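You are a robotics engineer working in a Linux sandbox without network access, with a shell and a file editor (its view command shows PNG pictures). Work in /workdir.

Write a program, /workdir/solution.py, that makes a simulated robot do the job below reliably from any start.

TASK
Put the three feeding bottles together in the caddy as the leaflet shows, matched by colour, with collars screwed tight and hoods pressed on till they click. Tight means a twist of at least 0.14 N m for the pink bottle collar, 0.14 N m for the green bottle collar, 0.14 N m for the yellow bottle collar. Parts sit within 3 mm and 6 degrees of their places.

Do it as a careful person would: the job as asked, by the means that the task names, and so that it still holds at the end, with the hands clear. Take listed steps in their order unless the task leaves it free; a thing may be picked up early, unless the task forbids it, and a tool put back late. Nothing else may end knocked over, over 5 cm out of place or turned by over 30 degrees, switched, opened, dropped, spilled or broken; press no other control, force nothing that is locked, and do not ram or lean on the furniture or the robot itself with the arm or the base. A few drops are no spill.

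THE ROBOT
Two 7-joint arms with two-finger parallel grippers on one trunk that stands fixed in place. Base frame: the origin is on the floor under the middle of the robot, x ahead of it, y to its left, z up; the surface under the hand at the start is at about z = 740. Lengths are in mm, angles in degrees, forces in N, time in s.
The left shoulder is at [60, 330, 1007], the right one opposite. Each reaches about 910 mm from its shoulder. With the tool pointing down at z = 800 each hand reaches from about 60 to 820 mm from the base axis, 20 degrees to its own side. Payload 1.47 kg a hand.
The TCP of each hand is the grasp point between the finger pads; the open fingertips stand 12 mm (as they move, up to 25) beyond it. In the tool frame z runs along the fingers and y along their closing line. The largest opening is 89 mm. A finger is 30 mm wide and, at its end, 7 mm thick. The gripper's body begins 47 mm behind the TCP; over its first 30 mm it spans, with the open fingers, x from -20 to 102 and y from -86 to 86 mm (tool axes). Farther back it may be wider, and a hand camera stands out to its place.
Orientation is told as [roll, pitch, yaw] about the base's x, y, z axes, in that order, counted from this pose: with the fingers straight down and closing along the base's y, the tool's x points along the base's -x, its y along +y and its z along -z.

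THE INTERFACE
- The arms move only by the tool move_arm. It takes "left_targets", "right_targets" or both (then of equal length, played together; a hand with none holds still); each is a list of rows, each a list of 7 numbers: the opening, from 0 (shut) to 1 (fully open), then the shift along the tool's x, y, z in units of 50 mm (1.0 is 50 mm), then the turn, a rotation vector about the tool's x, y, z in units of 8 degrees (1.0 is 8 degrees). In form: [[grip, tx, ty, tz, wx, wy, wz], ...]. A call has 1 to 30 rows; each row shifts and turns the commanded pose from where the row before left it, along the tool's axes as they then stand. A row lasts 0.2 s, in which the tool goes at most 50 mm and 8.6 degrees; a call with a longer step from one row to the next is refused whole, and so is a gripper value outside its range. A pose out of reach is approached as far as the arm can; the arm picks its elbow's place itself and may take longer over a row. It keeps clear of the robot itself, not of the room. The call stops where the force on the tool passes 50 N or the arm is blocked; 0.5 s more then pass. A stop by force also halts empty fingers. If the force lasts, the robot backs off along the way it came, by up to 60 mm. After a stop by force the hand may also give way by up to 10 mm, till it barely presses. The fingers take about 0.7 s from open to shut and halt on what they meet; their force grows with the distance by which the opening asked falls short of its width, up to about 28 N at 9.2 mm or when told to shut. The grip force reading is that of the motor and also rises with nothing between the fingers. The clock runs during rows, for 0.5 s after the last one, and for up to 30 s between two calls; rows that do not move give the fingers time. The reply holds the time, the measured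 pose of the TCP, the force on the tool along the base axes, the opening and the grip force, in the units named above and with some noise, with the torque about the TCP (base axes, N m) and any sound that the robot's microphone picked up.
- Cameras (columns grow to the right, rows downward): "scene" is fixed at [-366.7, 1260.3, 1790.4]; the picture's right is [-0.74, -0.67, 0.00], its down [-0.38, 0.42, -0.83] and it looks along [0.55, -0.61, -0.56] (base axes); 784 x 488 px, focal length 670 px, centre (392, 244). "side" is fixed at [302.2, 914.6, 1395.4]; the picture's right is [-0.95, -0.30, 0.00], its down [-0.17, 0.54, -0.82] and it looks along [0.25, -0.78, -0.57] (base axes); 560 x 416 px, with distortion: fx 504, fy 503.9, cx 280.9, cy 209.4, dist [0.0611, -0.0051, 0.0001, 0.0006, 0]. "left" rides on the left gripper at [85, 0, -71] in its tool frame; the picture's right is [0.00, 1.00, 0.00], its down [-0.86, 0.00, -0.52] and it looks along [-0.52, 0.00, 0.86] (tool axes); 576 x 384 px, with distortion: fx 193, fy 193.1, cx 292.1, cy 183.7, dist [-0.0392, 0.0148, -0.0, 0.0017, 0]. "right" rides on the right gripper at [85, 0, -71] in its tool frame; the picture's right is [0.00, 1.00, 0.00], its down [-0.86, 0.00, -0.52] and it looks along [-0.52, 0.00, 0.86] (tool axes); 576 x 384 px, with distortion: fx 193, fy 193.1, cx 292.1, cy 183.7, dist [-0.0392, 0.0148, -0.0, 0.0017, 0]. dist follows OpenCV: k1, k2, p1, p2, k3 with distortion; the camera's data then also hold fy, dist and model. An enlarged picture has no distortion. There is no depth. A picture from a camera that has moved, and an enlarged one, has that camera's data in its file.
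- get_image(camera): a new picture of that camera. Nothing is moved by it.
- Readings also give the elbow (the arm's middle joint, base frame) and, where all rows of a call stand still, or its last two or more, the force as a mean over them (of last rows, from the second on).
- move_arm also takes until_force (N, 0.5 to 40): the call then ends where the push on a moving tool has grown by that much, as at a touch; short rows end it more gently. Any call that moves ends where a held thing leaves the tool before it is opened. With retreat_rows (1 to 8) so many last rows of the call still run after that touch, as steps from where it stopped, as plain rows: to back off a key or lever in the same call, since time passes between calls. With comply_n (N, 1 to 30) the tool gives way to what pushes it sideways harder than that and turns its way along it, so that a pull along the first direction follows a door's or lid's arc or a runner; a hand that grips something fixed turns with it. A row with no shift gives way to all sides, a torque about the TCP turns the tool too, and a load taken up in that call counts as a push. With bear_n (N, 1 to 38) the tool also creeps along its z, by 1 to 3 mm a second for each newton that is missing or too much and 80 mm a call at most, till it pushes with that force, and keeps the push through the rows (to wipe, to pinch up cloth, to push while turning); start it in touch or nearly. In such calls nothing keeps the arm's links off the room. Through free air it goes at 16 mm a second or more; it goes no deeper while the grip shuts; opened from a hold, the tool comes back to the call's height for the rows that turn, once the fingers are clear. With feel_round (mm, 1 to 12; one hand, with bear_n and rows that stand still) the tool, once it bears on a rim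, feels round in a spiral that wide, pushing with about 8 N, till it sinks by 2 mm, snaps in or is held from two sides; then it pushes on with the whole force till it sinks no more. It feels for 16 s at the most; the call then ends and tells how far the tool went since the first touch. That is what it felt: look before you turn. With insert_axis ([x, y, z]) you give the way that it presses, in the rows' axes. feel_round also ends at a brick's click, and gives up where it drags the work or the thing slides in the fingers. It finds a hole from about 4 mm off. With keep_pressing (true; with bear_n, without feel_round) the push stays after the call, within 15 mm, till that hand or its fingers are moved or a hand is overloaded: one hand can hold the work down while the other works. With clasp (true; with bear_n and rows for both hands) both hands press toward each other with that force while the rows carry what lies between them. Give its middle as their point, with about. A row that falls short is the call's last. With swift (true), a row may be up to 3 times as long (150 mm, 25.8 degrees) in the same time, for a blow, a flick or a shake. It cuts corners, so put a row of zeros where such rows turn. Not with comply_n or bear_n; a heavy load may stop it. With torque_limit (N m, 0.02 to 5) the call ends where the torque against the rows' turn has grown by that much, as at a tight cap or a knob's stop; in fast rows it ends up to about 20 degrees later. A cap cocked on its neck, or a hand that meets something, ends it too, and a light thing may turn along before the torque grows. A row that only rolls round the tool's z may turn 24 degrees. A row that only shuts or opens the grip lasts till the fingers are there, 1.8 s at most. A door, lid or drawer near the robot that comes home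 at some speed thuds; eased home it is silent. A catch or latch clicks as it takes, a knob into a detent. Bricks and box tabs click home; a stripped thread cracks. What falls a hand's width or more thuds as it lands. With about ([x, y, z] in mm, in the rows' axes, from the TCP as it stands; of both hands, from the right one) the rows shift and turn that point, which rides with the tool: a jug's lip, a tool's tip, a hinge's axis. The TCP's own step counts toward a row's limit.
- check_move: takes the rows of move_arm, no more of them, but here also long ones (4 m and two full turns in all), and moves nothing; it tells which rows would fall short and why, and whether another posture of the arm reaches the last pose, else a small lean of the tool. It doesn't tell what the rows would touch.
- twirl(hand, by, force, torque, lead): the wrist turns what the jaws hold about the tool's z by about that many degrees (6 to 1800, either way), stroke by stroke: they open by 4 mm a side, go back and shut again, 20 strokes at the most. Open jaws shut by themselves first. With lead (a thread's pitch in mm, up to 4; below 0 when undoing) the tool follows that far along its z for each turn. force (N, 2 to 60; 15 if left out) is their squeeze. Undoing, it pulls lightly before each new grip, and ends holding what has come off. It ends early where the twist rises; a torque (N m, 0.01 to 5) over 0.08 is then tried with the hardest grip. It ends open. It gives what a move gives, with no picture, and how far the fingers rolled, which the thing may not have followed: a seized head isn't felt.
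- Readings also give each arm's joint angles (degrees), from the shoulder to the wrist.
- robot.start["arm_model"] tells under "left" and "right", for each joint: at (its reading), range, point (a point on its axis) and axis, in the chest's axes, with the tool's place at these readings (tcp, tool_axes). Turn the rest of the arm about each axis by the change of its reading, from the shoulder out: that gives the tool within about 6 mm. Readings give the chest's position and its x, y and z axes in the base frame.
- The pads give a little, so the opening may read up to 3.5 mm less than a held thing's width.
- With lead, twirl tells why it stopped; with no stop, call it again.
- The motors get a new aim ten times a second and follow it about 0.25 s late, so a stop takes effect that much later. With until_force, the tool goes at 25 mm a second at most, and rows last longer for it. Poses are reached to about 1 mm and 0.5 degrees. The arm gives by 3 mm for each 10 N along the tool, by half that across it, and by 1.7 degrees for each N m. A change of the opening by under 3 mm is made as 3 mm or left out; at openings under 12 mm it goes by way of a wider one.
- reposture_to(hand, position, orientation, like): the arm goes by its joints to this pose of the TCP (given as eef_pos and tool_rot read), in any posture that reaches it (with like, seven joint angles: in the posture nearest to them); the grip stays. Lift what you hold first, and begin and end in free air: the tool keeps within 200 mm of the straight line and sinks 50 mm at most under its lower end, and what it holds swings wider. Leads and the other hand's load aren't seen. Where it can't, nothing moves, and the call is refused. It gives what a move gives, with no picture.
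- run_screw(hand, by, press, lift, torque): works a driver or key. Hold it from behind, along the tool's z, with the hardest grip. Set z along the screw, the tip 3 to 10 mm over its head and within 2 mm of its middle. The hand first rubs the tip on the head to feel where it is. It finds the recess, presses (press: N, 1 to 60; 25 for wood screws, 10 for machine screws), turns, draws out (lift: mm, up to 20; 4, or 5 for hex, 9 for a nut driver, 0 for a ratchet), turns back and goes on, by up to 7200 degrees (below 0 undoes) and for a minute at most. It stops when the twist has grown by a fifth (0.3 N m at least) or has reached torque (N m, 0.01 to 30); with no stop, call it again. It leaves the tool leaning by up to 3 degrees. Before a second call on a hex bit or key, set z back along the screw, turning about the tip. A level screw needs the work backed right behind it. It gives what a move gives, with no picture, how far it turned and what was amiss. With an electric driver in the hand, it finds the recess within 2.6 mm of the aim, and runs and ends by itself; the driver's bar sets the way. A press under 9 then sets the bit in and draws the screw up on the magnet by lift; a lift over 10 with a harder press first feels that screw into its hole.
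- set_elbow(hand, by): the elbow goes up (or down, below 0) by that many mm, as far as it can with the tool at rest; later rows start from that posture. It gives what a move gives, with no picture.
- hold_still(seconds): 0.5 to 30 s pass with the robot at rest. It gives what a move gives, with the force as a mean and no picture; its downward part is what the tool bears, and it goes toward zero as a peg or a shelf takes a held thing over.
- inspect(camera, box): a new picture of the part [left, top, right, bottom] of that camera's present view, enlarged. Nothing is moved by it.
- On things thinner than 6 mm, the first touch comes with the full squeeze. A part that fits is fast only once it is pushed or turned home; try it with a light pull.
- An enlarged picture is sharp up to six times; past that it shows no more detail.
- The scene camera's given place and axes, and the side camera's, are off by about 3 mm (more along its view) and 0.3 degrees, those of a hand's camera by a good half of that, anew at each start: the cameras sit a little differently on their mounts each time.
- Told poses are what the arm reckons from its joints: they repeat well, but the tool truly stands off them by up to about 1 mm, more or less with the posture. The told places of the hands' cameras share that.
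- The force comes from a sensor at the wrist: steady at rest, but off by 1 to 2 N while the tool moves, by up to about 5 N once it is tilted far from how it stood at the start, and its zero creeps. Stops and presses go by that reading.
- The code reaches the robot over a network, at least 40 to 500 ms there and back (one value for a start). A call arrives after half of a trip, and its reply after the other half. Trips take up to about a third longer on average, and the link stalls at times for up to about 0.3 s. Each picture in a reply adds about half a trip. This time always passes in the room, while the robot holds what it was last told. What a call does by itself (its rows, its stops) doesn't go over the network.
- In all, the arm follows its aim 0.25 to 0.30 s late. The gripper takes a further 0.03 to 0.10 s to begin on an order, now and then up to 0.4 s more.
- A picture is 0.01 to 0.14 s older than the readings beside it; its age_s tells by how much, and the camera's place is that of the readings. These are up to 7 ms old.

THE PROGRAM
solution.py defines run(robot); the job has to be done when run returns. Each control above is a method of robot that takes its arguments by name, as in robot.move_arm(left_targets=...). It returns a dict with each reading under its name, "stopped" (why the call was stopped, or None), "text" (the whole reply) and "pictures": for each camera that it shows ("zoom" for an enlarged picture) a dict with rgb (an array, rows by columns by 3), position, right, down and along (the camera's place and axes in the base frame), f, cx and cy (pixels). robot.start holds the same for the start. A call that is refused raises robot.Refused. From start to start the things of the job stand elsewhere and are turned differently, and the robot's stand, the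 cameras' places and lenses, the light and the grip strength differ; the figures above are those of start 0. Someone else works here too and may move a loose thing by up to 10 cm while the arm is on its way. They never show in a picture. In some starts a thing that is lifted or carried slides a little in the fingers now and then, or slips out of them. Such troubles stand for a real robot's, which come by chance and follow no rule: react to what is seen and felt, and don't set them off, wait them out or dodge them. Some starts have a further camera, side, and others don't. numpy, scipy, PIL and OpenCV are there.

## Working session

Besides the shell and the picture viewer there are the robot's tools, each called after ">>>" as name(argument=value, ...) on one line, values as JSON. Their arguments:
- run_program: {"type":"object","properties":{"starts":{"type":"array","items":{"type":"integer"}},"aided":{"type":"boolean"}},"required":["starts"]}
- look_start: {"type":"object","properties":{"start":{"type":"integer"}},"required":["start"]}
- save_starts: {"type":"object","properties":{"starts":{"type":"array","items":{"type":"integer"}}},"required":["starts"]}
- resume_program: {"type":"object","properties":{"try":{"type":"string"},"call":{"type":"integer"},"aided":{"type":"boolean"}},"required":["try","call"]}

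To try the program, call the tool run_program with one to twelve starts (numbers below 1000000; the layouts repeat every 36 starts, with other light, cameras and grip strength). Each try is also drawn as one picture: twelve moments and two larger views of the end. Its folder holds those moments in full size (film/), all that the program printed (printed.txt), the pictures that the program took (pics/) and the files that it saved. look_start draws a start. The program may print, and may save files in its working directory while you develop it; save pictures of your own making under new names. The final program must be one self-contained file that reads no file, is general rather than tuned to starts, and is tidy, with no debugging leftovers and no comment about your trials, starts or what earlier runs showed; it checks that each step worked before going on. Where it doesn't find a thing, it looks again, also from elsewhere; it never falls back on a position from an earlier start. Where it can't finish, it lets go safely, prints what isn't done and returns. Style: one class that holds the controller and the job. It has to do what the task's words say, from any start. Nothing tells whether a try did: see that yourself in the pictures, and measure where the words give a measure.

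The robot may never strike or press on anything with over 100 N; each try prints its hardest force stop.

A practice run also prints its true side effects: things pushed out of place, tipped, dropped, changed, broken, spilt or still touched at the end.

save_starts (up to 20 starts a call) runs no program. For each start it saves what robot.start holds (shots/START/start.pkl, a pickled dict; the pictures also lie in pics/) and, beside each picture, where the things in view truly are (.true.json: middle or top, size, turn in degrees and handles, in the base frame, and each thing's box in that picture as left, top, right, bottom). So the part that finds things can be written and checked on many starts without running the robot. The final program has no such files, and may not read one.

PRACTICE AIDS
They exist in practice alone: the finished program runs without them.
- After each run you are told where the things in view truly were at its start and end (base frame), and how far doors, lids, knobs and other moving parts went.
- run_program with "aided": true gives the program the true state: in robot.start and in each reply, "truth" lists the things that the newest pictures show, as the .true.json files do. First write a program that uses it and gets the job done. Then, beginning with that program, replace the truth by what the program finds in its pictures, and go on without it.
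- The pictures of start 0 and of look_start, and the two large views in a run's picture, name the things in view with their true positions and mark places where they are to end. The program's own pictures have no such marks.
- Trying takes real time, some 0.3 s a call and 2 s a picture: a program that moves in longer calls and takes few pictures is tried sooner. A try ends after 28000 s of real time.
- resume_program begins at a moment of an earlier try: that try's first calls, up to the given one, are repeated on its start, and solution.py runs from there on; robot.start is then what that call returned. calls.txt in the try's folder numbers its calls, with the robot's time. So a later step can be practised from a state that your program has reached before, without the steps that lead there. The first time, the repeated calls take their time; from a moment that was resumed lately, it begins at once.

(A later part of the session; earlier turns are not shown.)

```bash
cd /workdir && cat dev/p3_job.py
```

```text
# ---------------------------------------------------------------- arms
# A pose is [x, y, z, lean towards x, lean towards y, heading]. The heading is that of the tool's x, where
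# the camera sits; it is never wrapped, so that the wrist is not wound past its stop.

SIDES = {"left": 1, "right": -1}
SHOULDERS = {hand: np.array([60.0, side * 330, 1007]) for hand, side in SIDES.items()}
PARKED = {hand: np.array([380.0, side * 500, 1070, 30, 0, 0]) for hand, side in SIDES.items()}
WIDE_OPEN = 89.0
CAMERA_PLACE = np.array([84.4, 0, -70.5])
CAMERA_AXES = np.array([[0, 1, 0], [-0.856, 0, -0.517], [-0.517, 0, 0.856]])
GIVE_DOWN, GIVE_SIDEWAYS = 0.77, 0.25  # mm by which the arm yields to a newton
TILTS = (0, 8, 15, 22, 30, 38, 46, 55, 64, 73, 82)
NO_WAY = 1000.0

# How far up a part the fingertips stay, its width there, and the openings that hold it and free it.
GRIPS = {
    "bottle": Record(low=65, width=54, shut=0, free=74),
    "tube": Record(low=55.5, width=18, shut=0, free=44),
    "teat": Record(low=5.5, width=26, shut=25, free=48),
    "collar": Record(low=2, width=50.6, shut=0, free=70),
    "hood": Record(low=9, width=47, shut=46, free=70),
}
SCREW_GRIP = Record(low=14, width=44.5, shut=0, free=62)
PRESS_GRIP = Record(low=50, width=0, shut=0, free=0)
# The height of each part's foot once it is set in, and how far above that it is lined up.
SEATS = {"bottle": TABLE + 6, "tube": TABLE + 77, "teat": TABLE + 129.5, "collar": TABLE + 121, "hood": TABLE + 129}
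LEAD_IN = {"bottle": 32, "tube": 14, "teat": 20, "collar": 16, "hood": 14}
THREAD_PITCH, THREAD_TURN = 3.0, 720.0
TIGHT = 0.22  # N m, a margin over the 0.14 asked for


def axes_of(pose):
    lean = Rotation.from_rotvec([pose[4], -pose[3], 0], degrees=True)
    return (lean * Rotation.from_euler("z", pose[5], degrees=True)).as_matrix() * [1, -1, -1]


def pose_from(position, frame, near):
    """The pose of a tool frame, with the heading that lies nearest to the given one."""
    heading = bearing(frame_of(-frame[:, 2]).T @ frame[:, 0])
    lean = direction(90, bearing(frame[:, 2]))[:2] * tilt_of(-frame[:, 2])
    return np.array([*position, *lean, near + (heading - near + 180) % 360 - 180])


def shifted(pose, shift):
    return pose + np.append(shift, [0, 0, 0])


def fingertip(opening):
    """How far the fingertips stand beyond the TCP."""
    return np.sqrt(55 ** 2 - (opening / 2 - 9) ** 2) - 29.6


def grip_pose(hand, foot, axis, grip, roll, tilt):
    """The pose that takes a part from this side (roll), with the tool tilted against the part's axis."""
    across = frame_of(axis) @ direction(90, roll)
    sin, cos = np.sin(np.radians(tilt)), np.cos(np.radians(tilt))
    x, z = across * cos + axis * sin, across * sin - axis * cos
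    frame = np.column_stack([x, np.cross(z, x), z])
    aside = np.clip(tilt / 2, -7, 7)  # a tilted finger holds near its lower corner
    pad = foot + axis * (grip.low + (15 - abs(aside)) * abs(sin) + 8 * cos)
    position = pad - frame @ [-aside, 0, fingertip(grip.width) - 8]
    return pose_from(position, frame, bearing(foot - SHOULDERS[hand]))


@functools.lru_cache(None)
def hand_balls(width, free):
    """Balls (x, y, z, radius) that fill the hand as it shuts from one opening to the other."""
    balls, tip = [], fingertip(width)
    for side, x in itertools.product((-1, 1), (-11.5, -4, 4, 11.5)):
        balls += [(x, side * (o / 2 + 4.5), tip - z, 3.8) for o in (width, free) for z in (3.8, 11, 18)]
        balls += [(x * 0.7, side * (free / 2 + 8), tip - z, 7.5) for z in (28, 38, 48)]
    for side, x, k in itertools.product((-1, 1), (-8, 8), (0, 0.5, 1)):
        balls.append((x, side * ((1 - k) * (free / 2 + 14) + k * (52 + 0.36 * free)), (1 - k) * (tip - 58) - k * 54, 13))
    balls += [(x, y, z, 24) for x in (-15, 15) for y in (-34, 0, 34) for z in (-70, -100, -135)]
    balls += [(x, y, -70, 26) for x in (50, 82) for y in (-10, 10)]
    balls += [(0, 0, z, 50) for z in (-175, -210, -245)]
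    return np.array(balls, float)


def wrist_of(hand, pose):
    along = axes_of(pose)[:, 2]
    outward = unit((pose[:3] - SHOULDERS[hand]) * [1, 1, 0])
    outward = outward * max(-along[2], 0.05) + UP * (along @ outward)
    return pose[:3] - 247 * along - 76 * unit(outward - along * (outward @ along))


def stretch(hand, pose):
    """How far the wrist is from the shoulder; the arm spans 140 to 648."""
    return np.linalg.norm(wrist_of(hand, pose) - SHOULDERS[hand])


def arm_balls(hand, pose, grip):
    """Balls that fill hand, wrist and forearm in the base frame."""
    balls = hand_balls(grip.width, grip.free)
    wrist = wrist_of(hand, pose)
    forearm = wrist + np.outer((0, 60, 120, 180), unit(SHOULDERS[hand] + UP * 60 - wrist))
    return np.vstack([balls[:, :3] @ axes_of(pose).T + pose[:3], forearm]), np.append(balls[:, 3], [56] * 4)


def posts_of(thing):
    """Upright posts (x, y, radius, top) that cover a thing."""
    axis, posts = thing.turn[:, 2], []
    for z0, r0, z1, r1, _ in PROFILES[thing.kind]:
        for k in np.linspace(0, 1, 2 + int((z1 - z0) * np.hypot(*axis[:2]) / 10)):
            centre, radius = thing.foot + axis * (z0 + k * (z1 - z0)), r0 + k * (r1 - r0)
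            posts.append((*centre[:2], radius, centre[2] + radius * np.hypot(*axis[:2])))
    return posts


def clearance(centres, radii, posts, blocks):
    sideways = np.maximum(cdist(centres[:, :2], posts[:, :2]) - posts[:, 2], 0)
    gaps = np.hypot(sideways, np.maximum(centres[:, 2:] - posts[:, 3], 0)).min(1)
    for solid in blocks:
        gaps = np.minimum(gaps, (centres @ solid.planes[:, :3].T + solid.planes[:, 3]).max(1))
    return (gaps - radii).min()


def name_of(kind, colour):
    return f"the {colour} bottle" if kind == "bottle" else f"the {kind} of the {colour} bottle"


class BottleJob:
    """The controller and the job. A step that goes wrong raises RuntimeError and is then begun anew."""

    def __init__(self, robot):
        self.robot = robot
        self.reply = robot.start
        self.pose = {hand: self.measured(hand) for hand in SIDES}  # where each hand has been told to be
        self.opening = dict.fromkeys(SIDES, WIDE_OPEN)
        self.white, self.mount, self.lens = {}, {}, {}
        self.things, self.fixtures = [], []
        self.held = None
        self.clicks = 0
        self.done = set()

    # ------------------------------------------------------------ moving

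    def measured(self, hand):
        position = np.array(self.reply[hand + "_eef_pos"], float)
        frame = Rotation.from_euler("xyz", self.reply[hand + "_tool_rot"], degrees=True).as_matrix() * [-1, 1, -1]
        near = bearing(position - SHOULDERS[hand]) + SIDES[hand] * self.reply[hand + "_joint angles"][6]
        return pose_from(position, frame, near)

    def rows(self, hand, poses, step=45.0, turn=8.0):
        """Rows of move_arm that lead through the poses; a pose that is repeated is a short rest."""
        rows, here = [], self.pose[hand]
        for pose in poses:
            change = pose - here
            count = max(np.linalg.norm(change[:3]) / step, (np.hypot(*change[3:5]) + abs(change[5])) / turn)
            count = max(1, int(np.ceil(count - 1e-6)))
            for k in range(count):
                a, b = axes_of(here + change * k / count), axes_of(here + change * (k + 1) / count)
                rows.append([self.opening[hand] / WIDE_OPEN, *(a.T @ change[:3] / count / 50),
                             *(Rotation.from_matrix(a.T @ b).as_rotvec(degrees=True) / 8)])
            here = pose
        return np.array(rows).tolist()

    def call(self, hand, rows, **guard):
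        self.reply = self.robot.move_arm(**{hand + "_targets": rows}, **guard)
        self.clicks += any(line.startswith("heard") and ("snap" in line or "click" in line)
                           for line in self.reply["text"].splitlines())
        if self.held and self.held.hand == hand:
            now = self.measured(hand)
            self.held.part.foot = now[:3] + axes_of(now) @ self.held.foot
            self.held.part.turn = axes_of(now) @ self.held.turn
        return self.reply["stopped"]

    def move(self, hand, *poses, **guard):
        """Moves through the poses. With a guard it tells whether that ended the move."""
        rows = self.rows(hand, poses, step=8.0 if "until_force" in guard else 45.0)
        turning = any(np.abs(pose[3:] - self.pose[hand][3:]).max() > 0.01 for pose in poses)
        stopped = None
        for k in range(0, len(rows), 30):
            stopped = stopped or self.call(hand, rows[k:k + 30], **guard)
        self.pose[hand] = poses[-1].copy()
        now = self.measured(hand)
        if stopped or (not guard and np.linalg.norm(now[:3] - poses[-1][:3]) > 45):
            self.pose[hand][:6 if turning else 3] = now[:6 if turning else 3]
            if not guard:
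                raise RuntimeError(f"the {hand} arm stopped short ({stopped})")
        return bool(stopped)

    def settle(self, hand):
        """In free air: takes the hand's measured place as the one that it has been told."""
        self.pose[hand][:3] = self.measured(hand)[:3]

    def nudge(self, hand, shift):
        goal = shifted(self.pose[hand], shift)
        self.move(hand, goal, goal)

    def lower(self, hand, by, force):
        """Goes down till something is touched, and tells whether it was."""
        return self.move(hand, shifted(self.pose[hand], -UP * by), until_force=force)

    def fingers(self, hand, opening):
        """Opens or shuts the fingers, and gives the opening that they come to."""
        self.opening[hand] = opening
        self.call(hand, self.rows(hand, [self.pose[hand]]))
        return self.reply[hand + "_opening"]

    def ceiling(self):
        """The height above which a hand and its load pass over everything."""
        standing = [t for t in self.things if not (self.held and t is self.held.part)]
        return max([TABLE + 121] + [post[3] for t in standing for post in posts_of(t)]) + 28

    def above(self, hand, pose, load=0.0, ceiling=None):
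        """The pose raised to the ceiling; load is how far a part hangs under the TCP."""
        centres, radii = arm_balls(hand, pose, PRESS_GRIP)
        hang = max(load, pose[2] - (centres[:-3, 2] - radii[:-3]).min())
        return shifted(pose, UP * max(0.0, (ceiling or self.ceiling()) + hang - pose[2]))

    def load_at(self, hand, pose):
        if not (self.held and self.held.hand == hand):
            return 0.0
        points = self.held.part.points.reshape(-1, 3) @ self.held.turn.T + self.held.foot
        return -(points @ axes_of(pose)[2]).min()

    def rise(self, hand):
        high = self.above(hand, self.pose[hand], self.load_at(hand, self.pose[hand]))
        if high[2] > self.pose[hand][2] + 2:
            self.move(hand, high)
        self.settle(hand)

    def travel(self, hand, pose):
        """Goes up, and over to above this pose, with the other arm out of the way."""
        for other in SIDES:
            if other != hand and np.linalg.norm(self.pose[other] - PARKED[other]) > 15:
                self.park(other)
        self.rise(hand)
        goal = self.above(hand, pose, self.load_at(hand, pose))
        self.move(hand, goal, goal)
        self.check_arrival(hand)

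    def check_arrival(self, hand):
        now = self.measured(hand)
        off = Rotation.from_matrix(axes_of(now).T @ axes_of(self.pose[hand])).magnitude()
        if np.linalg.norm(now[:3] - self.pose[hand][:3]) > 10 or np.degrees(off) > 2:
            self.pose[hand] = now
            raise RuntimeError(f"the {hand} arm does not get there")
        self.settle(hand)

    def park(self, hand):
        self.rise(hand)
        self.move(hand, PARKED[hand])
        self.settle(hand)

    # ------------------------------------------------------------ looking

    def picture(self, hand, box=(0, 0, 576, 384)):
        return self.robot.inspect(camera=hand, box=[int(v) for v in box])["pictures"]["zoom"]

    def foresee(self, hand, pose):
        """A blank view from where a hand's camera would be."""
        frame = axes_of(pose)
        right, down, along = CAMERA_AXES @ frame.T
        blank = dict(self.lens[hand], rgb=np.ones((384, 576, 3)), position=pose[:3] + frame @ CAMERA_PLACE,
                     right=right, down=down, along=along)
        return new_view(blank, np.ones(3), np.zeros(3))

    def look(self, hand, *things):
        """A view from a hand's camera, enlarged round the things if any are given."""
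        box = (0, 0, 576, 384)
        if things:
            view = self.foresee(hand, self.pose[hand])
            pixels = np.vstack([project(view, t.points.reshape(-1, 3) @ t.turn.T + t.foot) for t in things])
            low, high = pixels.min(0) - 16, pixels.max(0) + 16
            half = np.clip(((high - low) / [6, 4]).max(), 20, 96) * np.array([3, 2])
            centre = np.clip((low + high) / 2, half, [576, 384] - half)
            box = (*(centre - half), *(centre + half))
        return new_view(self.picture(hand, box), self.white[hand], self.mount[hand])

    def blocks(self):
        rings = [t.foot for t in self.things if t.kind == "ring"]
        caddy = [block(np.mean(rings, 0), bearing(rings[2] - rings[0]), box_corners(272, 82, CADDY_TOP))] if rings else []
        return self.fixtures + caddy

    def in_slot(self, kind, slot):
        return next((t for t in self.things if t.kind == kind and t.slot == slot), None)

    def showing(self):
        """The things that are not covered by a part set on them."""
        covers = {"tube": "teat", "teat": "hood"}
        return [t for t in self.things if not (t.slot and self.in_slot(covers.get(t.kind), t.slot))]

    def refit(self, views, thing, ways=None):
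        """The thing where the views put it, how well it suits them there, and how much of it shows."""
        others, blocks = [t for t in self.showing() if t is not thing], self.blocks()
        for margin in (14, 6):
            wins = windows(views, thing, margin, others, blocks)
            if likeness(wins, thing)[1] < 40:
                return thing, 0.0, 0.0
            thing = fit(wins, thing, ways_of(thing) if ways is None else ways, margin / 5)
        return (thing, *likeness(windows(views, thing, 8, others, blocks), thing))

    def survey(self):
        """Looks down on the table from eight places and finds whatever is not yet in the caddy."""
        pictures = {hand: [] for hand in SIDES}
        for hand in SIDES:
            self.opening[hand] = WIDE_OPEN
            self.park(hand)
        for hand, side in SIDES.items():
            for x, y in ((400, 430), (400, 130), (620, 130), (620, 430)):
                self.move(hand, np.array([x, side * y, 1070, 33, 0, 0], float))
                pictures[hand].append(self.picture(hand))
            if hand not in self.mount:
                self.calibrate(hand, pictures[hand])
            self.park(hand)
        views = [new_view(p, self.white[hand], self.mount[hand]) for hand in SIDES for p in pictures[hand]]
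< truncated lines 311-389 >
        """Which part goes next into which slot, by which hand, and how it is held."""
        grip = GRIPS[kind]
        parts = [t for t in self.things if t.kind == kind and not t.slot]
        lying = any(t.turn[2, 2] < 0.9 for t in parts)
        holds = list(itertools.product(SIDES, TILTS + (tuple(-t for t in TILTS[1:]) if lying else ())))
        picks, places, options = {}, {}, {}
        for k, part in enumerate(parts):
            around = self.surroundings(part)
            for hand, tilt in holds:
                picks[k, hand, tilt] = self.best_roll(hand, part.foot, part.turn[:, 2], grip, tilt, around)
        for slot in slots:
            around = self.surroundings(slot=slot)
            for hand, tilt in holds:
                places[slot, hand, tilt] = self.best_roll(hand, self.seat(kind, slot), UP, grip, tilt, around)
        for (k, part), slot in itertools.product(enumerate(parts), slots):
            if part.colour == PART_COLOURS.get(kind, slot):
                options[k, slot] = sorted((
                    Record(cost=picks[k, hand, tilt][0] + places[slot, hand, tilt][0], part=part, slot=slot, hand=hand,
                           tilt=tilt, pick_roll=picks[k, hand, tilt][1], place_roll=places[slot, hand, tilt][1])
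                    for hand, tilt in holds), key=lambda option: option.cost)
        matchings = ([options[pair] for pair in zip(order, slots) if pair in options]
                     for order in itertools.permutations(range(len(COLOURS)), len(slots)))
        matching = min(matchings, key=lambda m: sum(min(pair[0].cost, NO_WAY) - 2 * NO_WAY for pair in m))
        for option in sorted(itertools.chain(*matching), key=lambda option: option.cost):
            if option.cost < NO_WAY / 3 and self.within_reach(option):
                return option
        raise RuntimeError(f"no {kind} is in sight and within reach")

    def pick_pose(self, plan):
        return grip_pose(plan.hand, plan.part.foot, plan.part.turn[:, 2], GRIPS[plan.part.kind], plan.pick_roll, plan.tilt)

    def place_pose(self, plan):
        kind = plan.part.kind
        return grip_pose(plan.hand, self.seat(kind, plan.slot), UP, GRIPS[kind], plan.place_roll, plan.tilt)

    def within_reach(self, plan):
        """Asks the robot whether the arm can follow the whole way."""
        hand, pick, place = plan.hand, self.pick_pose(plan), self.place_pose(plan)
        over_pick = self.above(hand, pick, pick[2] - plan.part.foot[2])
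        over_place = self.above(hand, place, place[2] - SEATS[plan.part.kind])
        rows = self.rows(hand, [over_pick, pick, over_pick, over_place, place], step=150, turn=45)
        verdict = self.robot.check_move(**{hand + "_targets": rows[:30]})["text"]
        note("check", hand, plan.tilt, plan.cost, verdict[:200])
        return "fall short" not in verdict

    # ------------------------------------------------------------ handling

    def pick(self, plan):
        hand, part, grip = plan.hand, plan.part, GRIPS[plan.part.kind]
        self.opening[hand] = grip.free
        self.travel(hand, self.pick_pose(plan))
        self.review(hand, part)
        goal = self.pick_pose(plan)
        height = max(post[3] for post in posts_of(part)) + 35 - goal[2]
        self.move(hand, shifted(self.pose[hand], (goal - self.pose[hand])[:3] * [1, 1, 0]), shifted(goal, UP * height))
        if self.lower(hand, height, 6):
            raise RuntimeError(f"the fingers met something beside a {part.kind}")
        self.settle(hand)
        fitted, score, shown = self.refit([self.look(hand, part)], part)
        note_fit("grasp", fitted, score, shown)
        if score < 0.45 or np.linalg.norm(fitted.foot - part.foot) > 8:
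            raise RuntimeError(f"the {part.kind} is not between the fingers")
        part.foot, part.turn = fitted.foot, fitted.turn
        off = (self.pick_pose(plan) - self.pose[hand])[:3]
        if np.linalg.norm(off) > 1.2:
            self.nudge(hand, off)
        width = self.fingers(hand, grip.shut)
        note("width", width, self.reply[hand + "_grasp_force"], off)
        if abs(width - grip.width) > 4:
            raise RuntimeError(f"the fingers have not got the {part.kind}")
        now = self.measured(hand)
        frame = axes_of(now)
        self.held = Record(hand=hand, part=part, foot=frame.T @ (part.foot - now[:3]) * [1, 0, 1],
                           turn=frame_of(unit(frame.T @ part.turn[:, 2] * [1, 0, 1])), origin=self.pose[hand].copy())
        self.rise(hand)

    def release(self):
        hand, grip = self.held.hand, GRIPS[self.held.part.kind]
        self.held = None
        self.fingers(hand, grip.free)
        self.rise(hand)

    def vantage(self, hand, pose, target):
        """The pose near this one from which the camera sees most of a target past the hand's load."""
        best, part = (-1, pose), self.held.part
        pose = self.above(hand, pose, self.load_at(hand, pose))
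        for back in (0, -40, 60, 120, 170):
            there = shifted(pose, -direction(90, pose[5]) * back)
            load = altered(part, foot=there[:3] + axes_of(there) @ self.held.foot, turn=axes_of(there) @ self.held.turn)
            others = [load if t is part else t for t in self.showing()]
            shown = likeness(windows([self.foresee(hand, there)], target, 6, others), target)[1]
            if shown > 1.25 * best[0] and 185 < stretch(hand, there) < 638:
                best = shown, there
        return best[1]

    def place(self, plan):
        hand, part, slot, kind = plan.hand, plan.part, plan.slot, plan.part.kind
        target = self.in_slot({"bottle": "ring", "teat": "tube", "hood": "collar"}.get(kind, "bottle"), slot)
        self.travel(hand, self.vantage(hand, self.place_pose(plan), target))
        view = self.look(hand, target, part)
        fitted, score, shown = self.refit([view], target)
        note_fit("target", fitted, score, shown)
        note_held(self, view)
        if score < 0.4 or np.linalg.norm(fitted.foot - target.foot) > 8:
            raise RuntimeError(f"the place for {name_of(kind, slot)} is not where it was")
        target.foot = fitted.foot
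        seat = np.append(target.foot[:2], SEATS[kind])
        self.nudge(hand, (seat - part.foot) * [1, 1, 0])
        for _ in range(3):
            off = seat + UP * LEAD_IN[kind] - part.foot
            if np.linalg.norm(off) < 0.4:
                break
            self.nudge(hand, off)
        note_held(self, self.look(hand, target, part))
        touched = self.lower(hand, LEAD_IN[kind] + 8, 4)
        note("touch", touched, part.foot - seat, self.reply[hand + "_force"])
        if abs(part.foot[2] - seat[2]) > 2.5:
            raise RuntimeError(f"{name_of(kind, slot)} does not go in")
        self.release()
        part.foot, part.turn, part.slot = seat, np.eye(3), slot
        if kind == "tube":
            part.points, part.coloured = part.points[2:], part.coloured[2:]
        fitted, score, shown = self.refit([self.look(hand, part)], part)
        note_fit("placed", fitted, score, shown)

    def work_pose(self, thing, grip, span=0):
        """The hand, tilt and range of rolls (high to low) with which to work on a thing in the caddy."""
        around, options = self.surroundings(slot=thing.slot), []
        for hand, tilt in itertools.product(SIDES, TILTS[:7]):
            costs = self.roll_costs(hand, thing.foot, UP, grip, tilt, around, False)
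            rolls = sorted(costs, reverse=True)
            best = min(rolls, key=costs.get)
            runs = (list(run) for _, run in itertools.groupby(rolls, lambda roll: costs[roll] < costs[best] + 14))
            run = next(run for run in runs if best in run) if span else [best]
            idle = np.linalg.norm(self.pose[hand] - PARKED[hand]) < 15
            options.append((costs[best] + 0.5 * max(0, span - (run[0] - run[-1])) + 3 * idle, hand, tilt, run[0], run[-1]))
        if min(options)[0] > NO_WAY / 3:
            raise RuntimeError(f"{name_of(thing.kind, thing.slot)} is out of reach")
        return min(options)[1:]

    def go_to_work(self, hand, thing, grip, roll, tilt):
        """Goes above a thing in the caddy and measures its place from there."""
        self.opening[hand] = max(grip.free, 62)
        self.travel(hand, grip_pose(hand, thing.foot, UP, grip, roll, tilt))
        fitted, score, shown = self.refit([self.look(hand, thing)], thing)
        note_fit("work", fitted, score, shown)
        if score < 0.45 or np.linalg.norm(fitted.foot - thing.foot) > 8:
            raise RuntimeError(f"{name_of(thing.kind, thing.slot)} is not where it was")
        thing.foot = fitted.foot

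    def wrench(self, hand, zero, about):
        """The force on the tool and the torque about the vertical through a point, less the reading in free air."""
        now = self.measured(hand)
        force, moment = np.array([self.reply[hand + "_force"], self.reply[hand + "_moment"]]) - zero @ axes_of(now).T
        return force, (moment + np.cross(now[:3] - about, force) / 1000)[2]

    def free_reading(self, hand):
        self.move(hand, *[self.pose[hand]] * 3)
        return np.array([self.reply[hand + "_force"], self.reply[hand + "_moment"]]) @ axes_of(self.measured(hand))

    def screw(self, slot):
        """Turns a collar down while pressing on it: the push keeps the bottle from turning along."""
        collar = self.in_slot("collar", slot)
        hand, tilt, first, last = self.work_pose(collar, SCREW_GRIP, span=120)
        note("screw", hand, tilt, first, last)
        self.go_to_work(hand, collar, SCREW_GRIP, (first + last) / 2, tilt)
        turned, push = 0.0, 13.0

        def at(roll, give=np.zeros(3)):
            return shifted(grip_pose(hand, collar.foot, UP, SCREW_GRIP, roll, tilt), give)

        self.move(hand, at((first + last) / 2, UP * 2))
        roll = (first + last) / 2
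        while turned < THREAD_TURN + 720:
            self.move(hand, *[at(r) for r in np.linspace(roll, first, 2 + int((first - roll) / 7.5))])
            self.settle(hand)
            self.move(hand, at(first))
            zero = self.free_reading(hand)
            width = self.fingers(hand, 0)
            note("stroke", width, turned)
            if abs(width - SCREW_GRIP.width) > 3:
                raise RuntimeError(f"the fingers have not got {name_of('collar', slot)}")
            roll, give, torque = first, np.zeros(3), 0.0
            force = np.zeros(3)
            while roll > last and torque < TIGHT:
                give += np.append(force[:2] * GIVE_SIDEWAYS, (force[2] - push) * GIVE_DOWN)
                way = [at(roll, give)]
                angle = 0 if abs(force[2] - push) > 5 else min(roll - last, 75 if push < 20 else 22.5)
                for _ in range(int(round(angle / 7.5))):
                    roll, turned = roll - 7.5, turned + 7.5
                    collar.foot[2] = SEATS["collar"] - THREAD_PITCH * min(turned, THREAD_TURN) / 360
                    way.append(at(roll, give))
                self.move(hand, *way, way[-1], way[-1])
                force, torque = self.wrench(hand, zero, collar.foot + UP * 17)
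                note("   turn", turned, force, torque, give, self.measured(hand)[2] - at(roll)[2])
                if angle and torque > 0.09:
                    push = 26.0 if push < 20 else min(push + 5, 36.0)
                torque *= bool(angle)
                if abs(give[2]) > 40:
                    raise RuntimeError(f"the fingers slide on {name_of('collar', slot)}")
            self.move(hand, at(roll))
            self.fingers(hand, SCREW_GRIP.free)
            if torque >= TIGHT:
                self.rise(hand)
                return
        raise RuntimeError(f"{name_of('collar', slot)} does not get tight")

    def press(self, slot):
        """Presses a hood with the shut fingertips till it clicks."""
        hood = self.in_slot("hood", slot)
        hand, tilt, roll, _ = self.work_pose(hood, PRESS_GRIP)
        self.go_to_work(hand, hood, PRESS_GRIP, roll, tilt)
        self.fingers(hand, 0)
        goal = grip_pose(hand, hood.foot, UP, PRESS_GRIP, roll, tilt)
        self.move(hand, shifted(goal, UP * 10))
        zero, clicks = self.free_reading(hand), self.clicks
        self.lower(hand, 20, 4)
        note("hood top", self.measured(hand)[:3] - goal[:3])
        force, rest = np.zeros(3), self.pose[hand].copy()
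        for _ in range(16):
            if self.clicks > clicks or force[2] > 41:
                break
            self.nudge(hand, np.append(force[:2] * GIVE_SIDEWAYS, -min(5.0, (44 - force[2]) * GIVE_DOWN)))
            force = self.wrench(hand, zero, hood.foot)[0]
            note("   press", force, self.measured(hand)[:3] - goal[:3], self.clicks - clicks)
        self.move(hand, rest)
        self.rise(hand)
        if self.clicks == clicks:
            raise RuntimeError(f"{name_of('hood', slot)} does not click")
        hood.foot[2] -= 1

    def recover(self):
        """After a setback: puts back what a hand still holds, and takes the hands up."""
        if self.held:
            hand, grip = self.held.hand, GRIPS[self.held.part.kind]
            if abs(self.reply[hand + "_opening"] - grip.width) < 4:
                self.travel(hand, self.held.origin)
                self.move(hand, shifted(self.held.origin, UP * 20))
                self.lower(hand, 19.5, 4)
            self.release()
        for hand in SIDES:
            if self.opening[hand] < 50:
                self.fingers(hand, 62)
            self.rise(hand)

    # ------------------------------------------------------------ the job

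    def do_step(self, kind):
        finish = {"collar": self.screw, "hood": self.press}.get(kind)
        while True:
            slots = [slot for slot in COLOURS if (kind, slot) not in self.done]
            if not slots:
                return
            slot = next((s for s in slots if self.in_slot(kind, s)), None)
            if not slot:
                plan = self.plan(kind, slots)
                note("PLAN", kind, plan.slot, plan.hand, plan.tilt, plan.cost, plan.part.foot, self.pick_pose(plan)[3:], self.place_pose(plan)[3:])
                self.pick(plan)
                self.place(plan)
                slot = plan.slot
            if finish:
                finish(slot)
            self.done.add((kind, slot))

    def run(self):
        for _ in range(4):
            try:
                self.recover()
                self.survey()
                for kind in STEPS:
                    self.do_step(kind)
                break
            except (RuntimeError, self.robot.Refused) as setback:
                print("Setback:", setback)
        self.recover()
        for hand in SIDES:
            self.park(hand)
        left = [name_of(kind, slot) for kind in STEPS for slot in COLOURS if (kind, slot) not in self.done]
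        print("Not done: " + ", ".join(left) if left else "All three bottles are put together.")


def run(robot):
    BottleJob(robot).run()
```

```bash
cd /workdir && cat dev/debug.py dev/build.py; ls runs dev tmp | head -150
```

```text
# ======== development logging
import pickle, time, traceback
np.set_printoptions(suppress=True, precision=2)
LOG = Record(truth=[], calls=0, job=None, lines=[], pics=[], last=None)


def note(*a):
    def f(x):
        if isinstance(x, np.ndarray): return str(np.round(x, 1).tolist())
        return f"{x:.2f}" if isinstance(x, (float, np.floating)) else str(x)
    LOG.lines.append(f"#{LOG.calls} " + " ".join(f(x) for x in a))


def true_of(t):
    H = {"bottle": 121, "tube": 66.5, "teat": 42, "collar": 20, "hood": 50}
    if t.kind == "ring":
        c = [np.array(u["centre"]) + (COLOURS.index(t.colour) - 1) * 95 * direction(90, u["yaw"]) + UP * 15 for u in LOG.truth if "caddy" in u["name"]]
        return (t.foot - c[0], 0) if c else (None, None)
    name = {"tube": "vent tube", "teat": "teat", "bottle": t.colour + " feeding bottle"}.get(t.kind, f"{t.colour} bottle {t.kind}")
    mid = t.foot + t.turn[:, 2] * H[t.kind] / 2
    c = [(mid - u["centre"], u["tilt"]) for u in LOG.truth if u["name"] == name]
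    return min(c, key=lambda e: np.linalg.norm(e[0])) if c else (None, None)


def note_fit(tag, t, score, shown, show=True):
    if show:
        e, tilt = true_of(t)
        note(" ", tag, t.kind, t.colour, t.foot, score, int(shown), *(("ERR", e, tilt) if e is not None else ()))
        snapshot(tag, t)


def snapshot(tag, t):
    j = LOG.job
    LOG.pics.append(dict(tag=tag, call=LOG.calls, pic=LOG.last, thing=altered(t), things=[altered(u) for u in j.showing()], blocks=j.blocks(),
                         white=dict(j.white), mount=dict(j.mount), truth=LOG.truth, pose={h: j.measured(h) for h in SIDES}))


def note_held(j, view):
    part = j.held.part
    fitted, score, shown = j.refit([view], part, [[0, 0, 1, 0, 0, 0]])
    e, tilt = true_of(part)
    note("  held", part.kind, "dz", fitted.foot[2] - part.foot[2], score, int(shown), "o", j.reply[j.held.hand + "_opening"], *(("ERR", e, tilt) if e is not None else ()))
    snapshot("held", part)


def note_survey(j, wanted):
    loose = [t for t in j.things if not t.slot]
    note("SURVEY", len(loose), "of", len(wanted), [(t.kind, t.colour, round(t.score, 2), np.round(t.foot).tolist(), int(tilt_of(t.turn[:, 2]))) for t in loose if t.score < 0.65 or t.turn[2, 2] < 0.9 or t.foot[2] > 741])


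class Spy:
    def __init__(s, r): s.r = r; s.Refused = r.Refused; s.start = r.start
    def __getattr__(s, n):
        def f(**k):
            LOG.calls += 1
            r = getattr(s.r, n)(**k)
            if n == "inspect":
                LOG.truth = r.get("truth") or []
                p = r["pictures"]["zoom"]
                LOG.last = dict({k: v for k, v in p.items() if k != "rgb"}, hand=k["camera"], png=cv2.imencode(".png", p["rgb"])[1])
            extra = [l for l in r["text"].split("\n") if not l.startswith(("time", "left_", "right_", "chest")) and l.strip()] if n == "move_arm" else []
            if extra and not (len(extra) == 1 and "until_force" in k and "push" in extra[0]): note("   >>", str(extra)[:260])
            return r
        return f


def run(robot):
    global print
    real = print
    print = lambda *a: (note("PRINT", *a), real(*a))
    t0 = time.process_time()
    try:
        LOG.job = BottleJob(Spy(robot))
        LOG.job.run()
    except Exception:
        note(traceback.format_exc()); real(traceback.format_exc()[-600:])
    note("cpu", time.process_time() - t0)
    open("log.txt", "w").write("\n".join(LOG.lines) + "\n")
    pickle.dump(LOG.pics, open("looks.pkl", "wb"))
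import sys,re
s=''.join(open(f'/workdir/dev/{p}.py').read() for p in ('p1_model','p2_vision','p3_job'))
if 'final' in sys.argv:
    s=''.join(l for l in s.splitlines(True) if not re.match(r'\s*note(_\w+)?\(',l))
else: s+=open('/workdir/dev/debug.py').read()
open('/workdir/solution.py','w').write(s); compile(s,'solution.py','exec'); print(len(s.splitlines()),'lines')
dev:
base.py
build.py
common.py
debug.py
kin.py
mont.py
p1_model.py
p2_vision.py
p3_job.py
plans.py

runs:
003_start0
004_start0
005_start21
006_start21
007_start21
008_start21
009_start21
010_start21
011_start21
012_start21
013_start0
013_start11
013_start22
013_start3
014_start18
014_start27
014_start31
014_start35
014_start39
014_start41
014_start47
014_start55
014_start58
014_start70

tmp:
l0.png
l1.png
l2.png
l3.png
l4.png
l5.png
m.png
scenes0.png
scenes1.png
scenes2.png
```

```bash
cd /workdir && sed -n 305,395p dev/p3_job.py; cat dev/common.py dev/mont.py
```

```text
                self.move(hand, np.array([x, side * y, 1070, 33, 0, 0], float))
                pictures[hand].append(self.picture(hand))
            if hand not in self.mount:
                self.calibrate(hand, pictures[hand])
            self.park(hand)
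        views = [new_view(p, self.white[hand], self.mount[hand]) for hand in SIDES for p in pictures[hand]]
        self.fixtures = self.fixtures or find_fixtures(views)
        self.things = [t for t in self.things if t.slot]
        if not self.things:
            self.things = [altered(ring, slot=ring.colour) for ring in find_rings(views)]
        wanted = [(kind, PART_COLOURS.get(kind, slot)) for kind in STEPS for slot in COLOURS if not self.in_slot(kind, slot)]
        self.things += search(views, wanted, self.things, self.blocks())
        for thing in self.things:
            if thing.kind == "tube" and not thing.slot and thing.turn[2, 2] > 0.9:
                self.find_height(views, thing)
        note_survey(self, wanted)

    def calibrate(self, hand, pictures):
        self.white[hand] = table_colour(pictures)
        self.lens[hand] = {key: pictures[0][key] for key in ("f", "cx", "cy")}
        view = new_view(self.picture(hand, (166, 150, 418, 318)), self.white[hand], np.zeros(3))
        now = self.measured(hand)
        self.mount[hand], score = mount_offset(view, now[:3], axes_of(now))
        note("mount", hand, self.mount[hand], score)

    def find_height(self, views, tube):
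        """A tube close to the rack may hang on its edge, a little off the table."""
        top = np.append(tube.foot + UP * 45, 1)
        if any((solid.planes @ top).max() < 22 for solid in self.fixtures):
            foot = self.refit(views, tube, np.eye(6)[:3])[0].foot
            tube.foot = np.append(foot[:2], np.clip(foot[2], TABLE, TABLE + 8))

    def review(self, hand, part):
        """Checks from above a part that it and its neighbours still stand where they were."""
        view = self.look(hand)
        for thing in self.things:
            if not thing.slot and np.linalg.norm((thing.foot - part.foot)[:2]) < 230:
                fitted, score, shown = self.refit([view], thing)
                note_fit("review", fitted, score, shown, thing is part or score < 0.5)
                if thing is part and score > 0.45:
                    part.foot, part.turn = fitted.foot, fitted.turn
                elif score < 0.25 and shown > 400 or thing is part and shown > 250:
                    raise RuntimeError(f"a {thing.kind} is no longer where it was")

    # ------------------------------------------------------------ planning

    def surroundings(self, part=None, slot=None):
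        """What a hand has to keep clear of while it works on this part or in this slot."""
        others = [t for t in self.things if t is not part and t.kind != "ring" and not (slot and t.slot == slot)]
        posts = [post for t in others for post in posts_of(t)] or [(0, 0, 0, 0)]
        return Record(posts=np.array(posts), blocks=self.blocks(), ceiling=self.ceiling())

    def pose_cost(self, hand, pose, grip, load, around):
        """How awkward a pose is: leaning, twisted, far, near or cramped."""
        outward = bearing(pose[:3] - SHOULDERS[hand])
        twist, lean = abs(pose[5] - outward), np.hypot(*pose[3:5])
        if twist > 155 or lean > 85 or stretch(hand, pose) > 636:
            return NO_WAY
        spans = stretch(hand, pose), stretch(hand, self.above(hand, pose, load, around.ceiling))
        centres, radii = arm_balls(hand, pose, grip)
        if max(spans) > 638 or min(spans) < 185 or (centres[:, 2] - radii * np.where(radii > 8, 1.3, 1)).min() < TABLE + 0.5:
            return NO_WAY
        gap = clearance(centres, radii, around.posts, around.blocks)
        askew = abs((bearing(pose[3:5]) - outward + 180) % 360 - 180)
        return (0.25 * lean + 0.003 * lean * askew + 0.03 * twist + 0.3 * max(0, twist - 120)
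                + 0.15 * max(0, max(spans) - 600) + 0.1 * max(0, 280 - min(spans))
                + 0.5 * max(0, 14 - max(gap, 0)) ** 2 + NO_WAY / 3 * (gap < 1))

    def roll_costs(self, hand, foot, axis, grip, tilt, around, carrying=True):
        """The cost of each side from which a hand can come to a part."""
        first = bearing(foot - SHOULDERS[hand]) if axis[2] > 0.9 else bearing(axis)
        costs = {}
        for roll in first + np.arange(-180, 180, 15):
            pose = grip_pose(hand, foot, axis, grip, roll, tilt)
            costs[roll] = self.pose_cost(hand, pose, grip, carrying * (pose[2] - foot[2]), around)
        return costs

    def best_roll(self, *arguments):
        return min((cost, roll) for roll, cost in self.roll_costs(*arguments).items())

    def seat(self, kind, slot):
        under = self.in_slot("bottle", slot) or self.in_slot("ring", slot)
        return np.append(under.foot[:2], SEATS[kind])

    def plan(self, kind, slots):
        """Which part goes next into which slot, by which hand, and how it is held."""
        grip = GRIPS[kind]
        parts = [t for t in self.things if t.kind == kind and not t.slot]
        lying = any(t.turn[2, 2] < 0.9 for t in parts)
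        holds = list(itertools.product(SIDES, TILTS + (tuple(-t for t in TILTS[1:]) if lying else ())))
        picks, places, options = {}, {}, {}
import pickle, json, glob, numpy as np, cv2
def load(s): return pickle.load(open(f'/workdir/shots/{s}/start.pkl','rb'))
def truth(s):
    out=[]
    for f in glob.glob(f'/workdir/shots/{s}/pics/*.true.json'):
        for t in json.load(open(f))['things']:
            if not any(o['name']==t['name'] and o['centre']==t['centre'] for o in out): out.append(t)
    return out
def save(p,im): cv2.imwrite(p,cv2.cvtColor(im,cv2.COLOR_RGB2BGR))
def pic(path):
    c=json.load(open(path.replace('.png','.json')))
    c={k:(np.array(v) if isinstance(v,list) else v) for k,v in c.items()}
    c['rgb']=cv2.cvtColor(cv2.imread(path),cv2.COLOR_BGR2RGB); return c
def proj(c,P):
    d=np.asarray(P,float)-c['position']; z=d@c['along']
    x=(d@c['right'])/z; y=(d@c['down'])/z
    if 'dist' in c:
        k1,k2,p1,p2,k3=c['dist']; r2=x*x+y*y; g=1+k1*r2+k2*r2*r2+k3*r2**3
        x,y=x*g+2*p1*x*y+p2*(r2+2*x*x),y*g+p1*(r2+2*y*y)+2*p2*x*y
    return np.stack([c['cx']+c['f']*x,c['cy']+c.get('fy',c['f'])*y],-1)
def rectify(c,O,U,V,ur,vr,s=6,grid=10):
    u=np.arange(ur[0],ur[1],1/s); v=np.arange(vr[1],vr[0],-1/s)
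    P=np.asarray(O,float)+u[None,:,None]*np.asarray(U)+v[:,None,None]*np.asarray(V)
    m=(proj(c,P)-.5).astype(np.float32)
    im=cv2.remap(c['rgb'],m[...,0],m[...,1],cv2.INTER_CUBIC); o=im.copy()
    for a in range(int(np.ceil(ur[0]/grid))*grid,ur[1],grid):
        x=int(round((a-ur[0])*s)); cv2.line(o,(x,0),(x,9999),(255,255,255),1); cv2.putText(im,str(a),(x+1,10),0,.35,(255,255,0))
    for a in range(int(np.ceil(vr[0]/grid))*grid,vr[1],grid):
        y=int(round((vr[1]-a)*s)); cv2.line(o,(0,y),(9999,y),(255,255,255),1); cv2.putText(im,str(a),(0,y-1),0,.35,(255,255,0))
    return cv2.addWeighted(im,.75,o,.25,0)
def side(c,xy,ur,vr,s=6):
    d=np.array([xy[0],xy[1],0])-c['position']; d[2]=0; d/=np.linalg.norm(d)
    return rectify(c,[xy[0],xy[1],740],[d[1],-d[0],0],[0,0,1],ur,vr,s)
def hcat(ims):
    H=max(i.shape[0] for i in ims); return np.hstack([np.pad(i,((0,H-i.shape[0]),(0,0),(0,0))) for i in ims])
def vcat(ims):
    W=max(i.shape[1] for i in ims); return np.vstack([np.pad(i,((0,0),(0,W-i.shape[1]),(0,0))) for i in ims])
import sys,cv2,numpy as np
# mont.py out cols scale files...
out,cols,sc=sys.argv[1],int(sys.argv[2]),float(sys.argv[3]); fs=sys.argv[4:]
ims=[cv2.imread(f) for f in fs]
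ims=[cv2.resize(i,None,fx=sc,fy=sc,interpolation=cv2.INTER_AREA if sc<1 else cv2.INTER_CUBIC) for i in ims]
H=max(i.shape[0] for i in ims);W=max(i.shape[1] for i in ims)
rows=(len(ims)+cols-1)//cols
M=np.zeros((rows*H,cols*W,3),np.uint8)
for k,i in enumerate(ims):
    y,x=k//cols*H,k%cols*W; M[y:y+i.shape[0],x:x+i.shape[1]]=i
    cv2.putText(M,fs[k].split('/')[-1][:-4],(x+3,y+14),0,.45,(0,255,255),1)
cv2.imwrite(out,M)
```

>>> run_program(starts=[21,1], aided=true)

```text
start 21: the program ran to its end; ended at 234 s after 163 calls; force stops 0; side effects: none; picture: runs/015_start21/film.png
truly, at the start (base frame, mm): bottle caddy middle [525.0, 3.0, 755.0], turned -91.0 degrees; pink feeding bottle middle [602.0, 477.0, 800.0], turned -91.0 degrees; vent tube middle [587.0, -169.0, 773.0], turned 98.0 degrees; teat middle [609.0, 86.0, 761.0], turned -93.0 degrees; green feeding bottle middle [689.0, 118.0, 800.0], turned 31.0 degrees; vent tube middle [553.0, -388.0, 773.0], turned -58.0 degrees; teat middle [606.0, -304.0, 761.0], turned -17.0 degrees; yellow feeding bottle middle [822.0, 297.0, 800.0], turned -154.0 degrees; vent tube middle [407.0, -345.0, 773.0], turned 145.0 degrees; teat middle [425.0, -133.0, 761.0], turned -150.0 degrees; pink bottle collar middle [452.0, -209.0, 750.0], turned -93.0 degrees; pink bottle hood middle [645.0, 356.0, 765.0], turned 7.0 degrees; green bottle collar middle [481.0, -314.0, 750.0], turned -84.0 degrees; green bottle hood middle [502.0, 240.0, 765.0], turned 167.0 degrees; yellow bottle collar middle [372.0, -21.0, 750.0], turned -50.0 degrees; yellow bottle hood middle [459.0, 422.0, 765.0], turned -95.0 degrees
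truly, at the end (base frame, mm): bottle caddy middle [525.0, 3.0, 755.0], turned -91.0 degrees; pink feeding bottle middle [527.0, 98.0, 806.0], turned -132.0 degrees; vent tube middle [587.0, -169.0, 773.0], turned 98.0 degrees; teat middle [609.0, 86.0, 761.0], turned -93.0 degrees; green feeding bottle middle [526.0, 3.0, 806.0], turned 12.0 degrees; vent tube middle [553.0, -388.0, 773.0], turned -58.0 degrees; teat middle [606.0, -304.0, 761.0], turned -17.0 degrees; yellow feeding bottle middle [822.0, 297.0, 800.0], turned -154.0 degrees; vent tube middle [407.0, -345.0, 773.0], turned 145.0 degrees; teat middle [425.0, -133.0, 761.0], turned -150.0 degrees; pink bottle collar middle [452.0, -209.0, 750.0], turned -93.0 degrees; pink bottle hood middle [645.0, 356.0, 765.0], turned 7.0 degrees; green bottle collar middle [481.0, -314.0, 750.0], turned -84.0 degrees; green bottle hood middle [502.0, 240.0, 765.0], turned 167.0 degrees; yellow bottle collar middle [372.0, -21.0, 750.0], turned -50.0 degrees; yellow bottle hood middle [459.0, 422.0, 765.0], turned -95.0 degrees
Setback: the green bottle does not go in
Setback: the bottle is not between the fingers
Setback: the bottle is not between the fingers
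Setback: the bottle is not between the fingers
Not done: the yellow bottle, the tube of the pink bottle, the tube of the green bottle, the tube of the yellow bottle, the teat of the pink bottle, the teat of the green bottle, the teat of the yellow bottle, the collar of the pink bottle, the collar of the green bottle, the collar of the yellow bottle, the hood of the pink bottle, the hood of the green bottle, the hood of the yellow bottle

start 1: the program ran to its end; ended at 419 s after 269 calls; force stops 0; side effects: none; picture: runs/015_start1/film.png
truly, at the start (base frame, mm): bottle caddy middle [579.0, 44.0, 755.0], turned 96.0 degrees; pink feeding bottle middle [709.0, 356.0, 800.0], turned -8.0 degrees; vent tube middle [456.0, 64.0, 773.0], turned 44.0 degrees; teat middle [730.0, -385.0, 761.0], turned 73.0 degrees; green feeding bottle middle [713.0, 168.0, 800.0], turned -112.0 degrees; vent tube middle [776.0, -126.0, 773.0], turned 58.0 degrees; teat middle [757.0, 14.0, 761.0], turned 115.0 degrees; yellow feeding bottle middle [742.0, 271.0, 800.0], turned -150.0 degrees; vent tube middle [691.0, 89.0, 773.0], turned -163.0 degrees; teat middle [565.0, -197.0, 761.0], turned -82.0 degrees; pink bottle collar middle [501.0, -209.0, 750.0], turned -177.0 degrees; pink bottle hood middle [565.0, 414.0, 765.0], turned 121.0 degrees; green bottle collar middle [503.0, -396.0, 750.0], turned -41.0 degrees; green bottle hood middle [602.0, 288.0, 765.0], turned -70.0 degrees; yellow bottle collar middle [426.0, -82.0, 750.0], turned 45.0 degrees; yellow bottle hood middle [437.0, 264.0, 765.0], turned 82.0 degrees
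truly, at the end (base frame, mm): bottle caddy middle [579.0, 44.0, 755.0], turned 96.0 degrees; pink feeding bottle middle [588.0, -51.0, 806.0], turned -31.0 degrees; vent tube middle [569.0, 138.0, 850.0], turned 57.0 degrees; teat middle [730.0, -385.0, 761.0], turned 73.0 degrees; green feeding bottle middle [578.0, 44.0, 806.0], turned -142.0 degrees; vent tube middle [589.0, -51.0, 850.0], turned 70.0 degrees; teat middle [757.0, 14.0, 761.0], turned 115.0 degrees; yellow feeding bottle middle [569.0, 139.0, 806.0], turned -165.0 degrees; vent tube middle [578.0, 43.0, 850.0], turned -171.0 degrees; teat middle [528.0, -162.0, 761.0], turned -87.0 degrees; pink bottle collar middle [501.0, -209.0, 750.0], turned -177.0 degrees; pink bottle hood middle [565.0, 414.0, 765.0], turned 121.0 degrees; green bottle collar middle [503.0, -396.0, 750.0], turned -41.0 degrees; green bottle hood middle [602.0, 288.0, 765.0], turned -70.0 degrees; yellow bottle collar middle [426.0, -82.0, 750.0], turned 45.0 degrees; yellow bottle hood middle [437.0, 264.0, 765.0], turned 82.0 degrees
Setback: the right arm stopped short (stopped in row 2 (right hand): the held thing left the tool; the commanded pose is now the measured one)
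Setback: the teat of the green bottle does not go in
Setback: the teat of the green bottle does not go in
Setback: the teat is not between the fingers
Not done: the teat of the pink bottle, the teat of the green bottle, the teat of the yellow bottle, the collar of the pink bottle, the collar of the green bottle, the collar of the yellow bottle, the hood of the pink bottle, the hood of the green bottle, the hood of the yellow bottle
```

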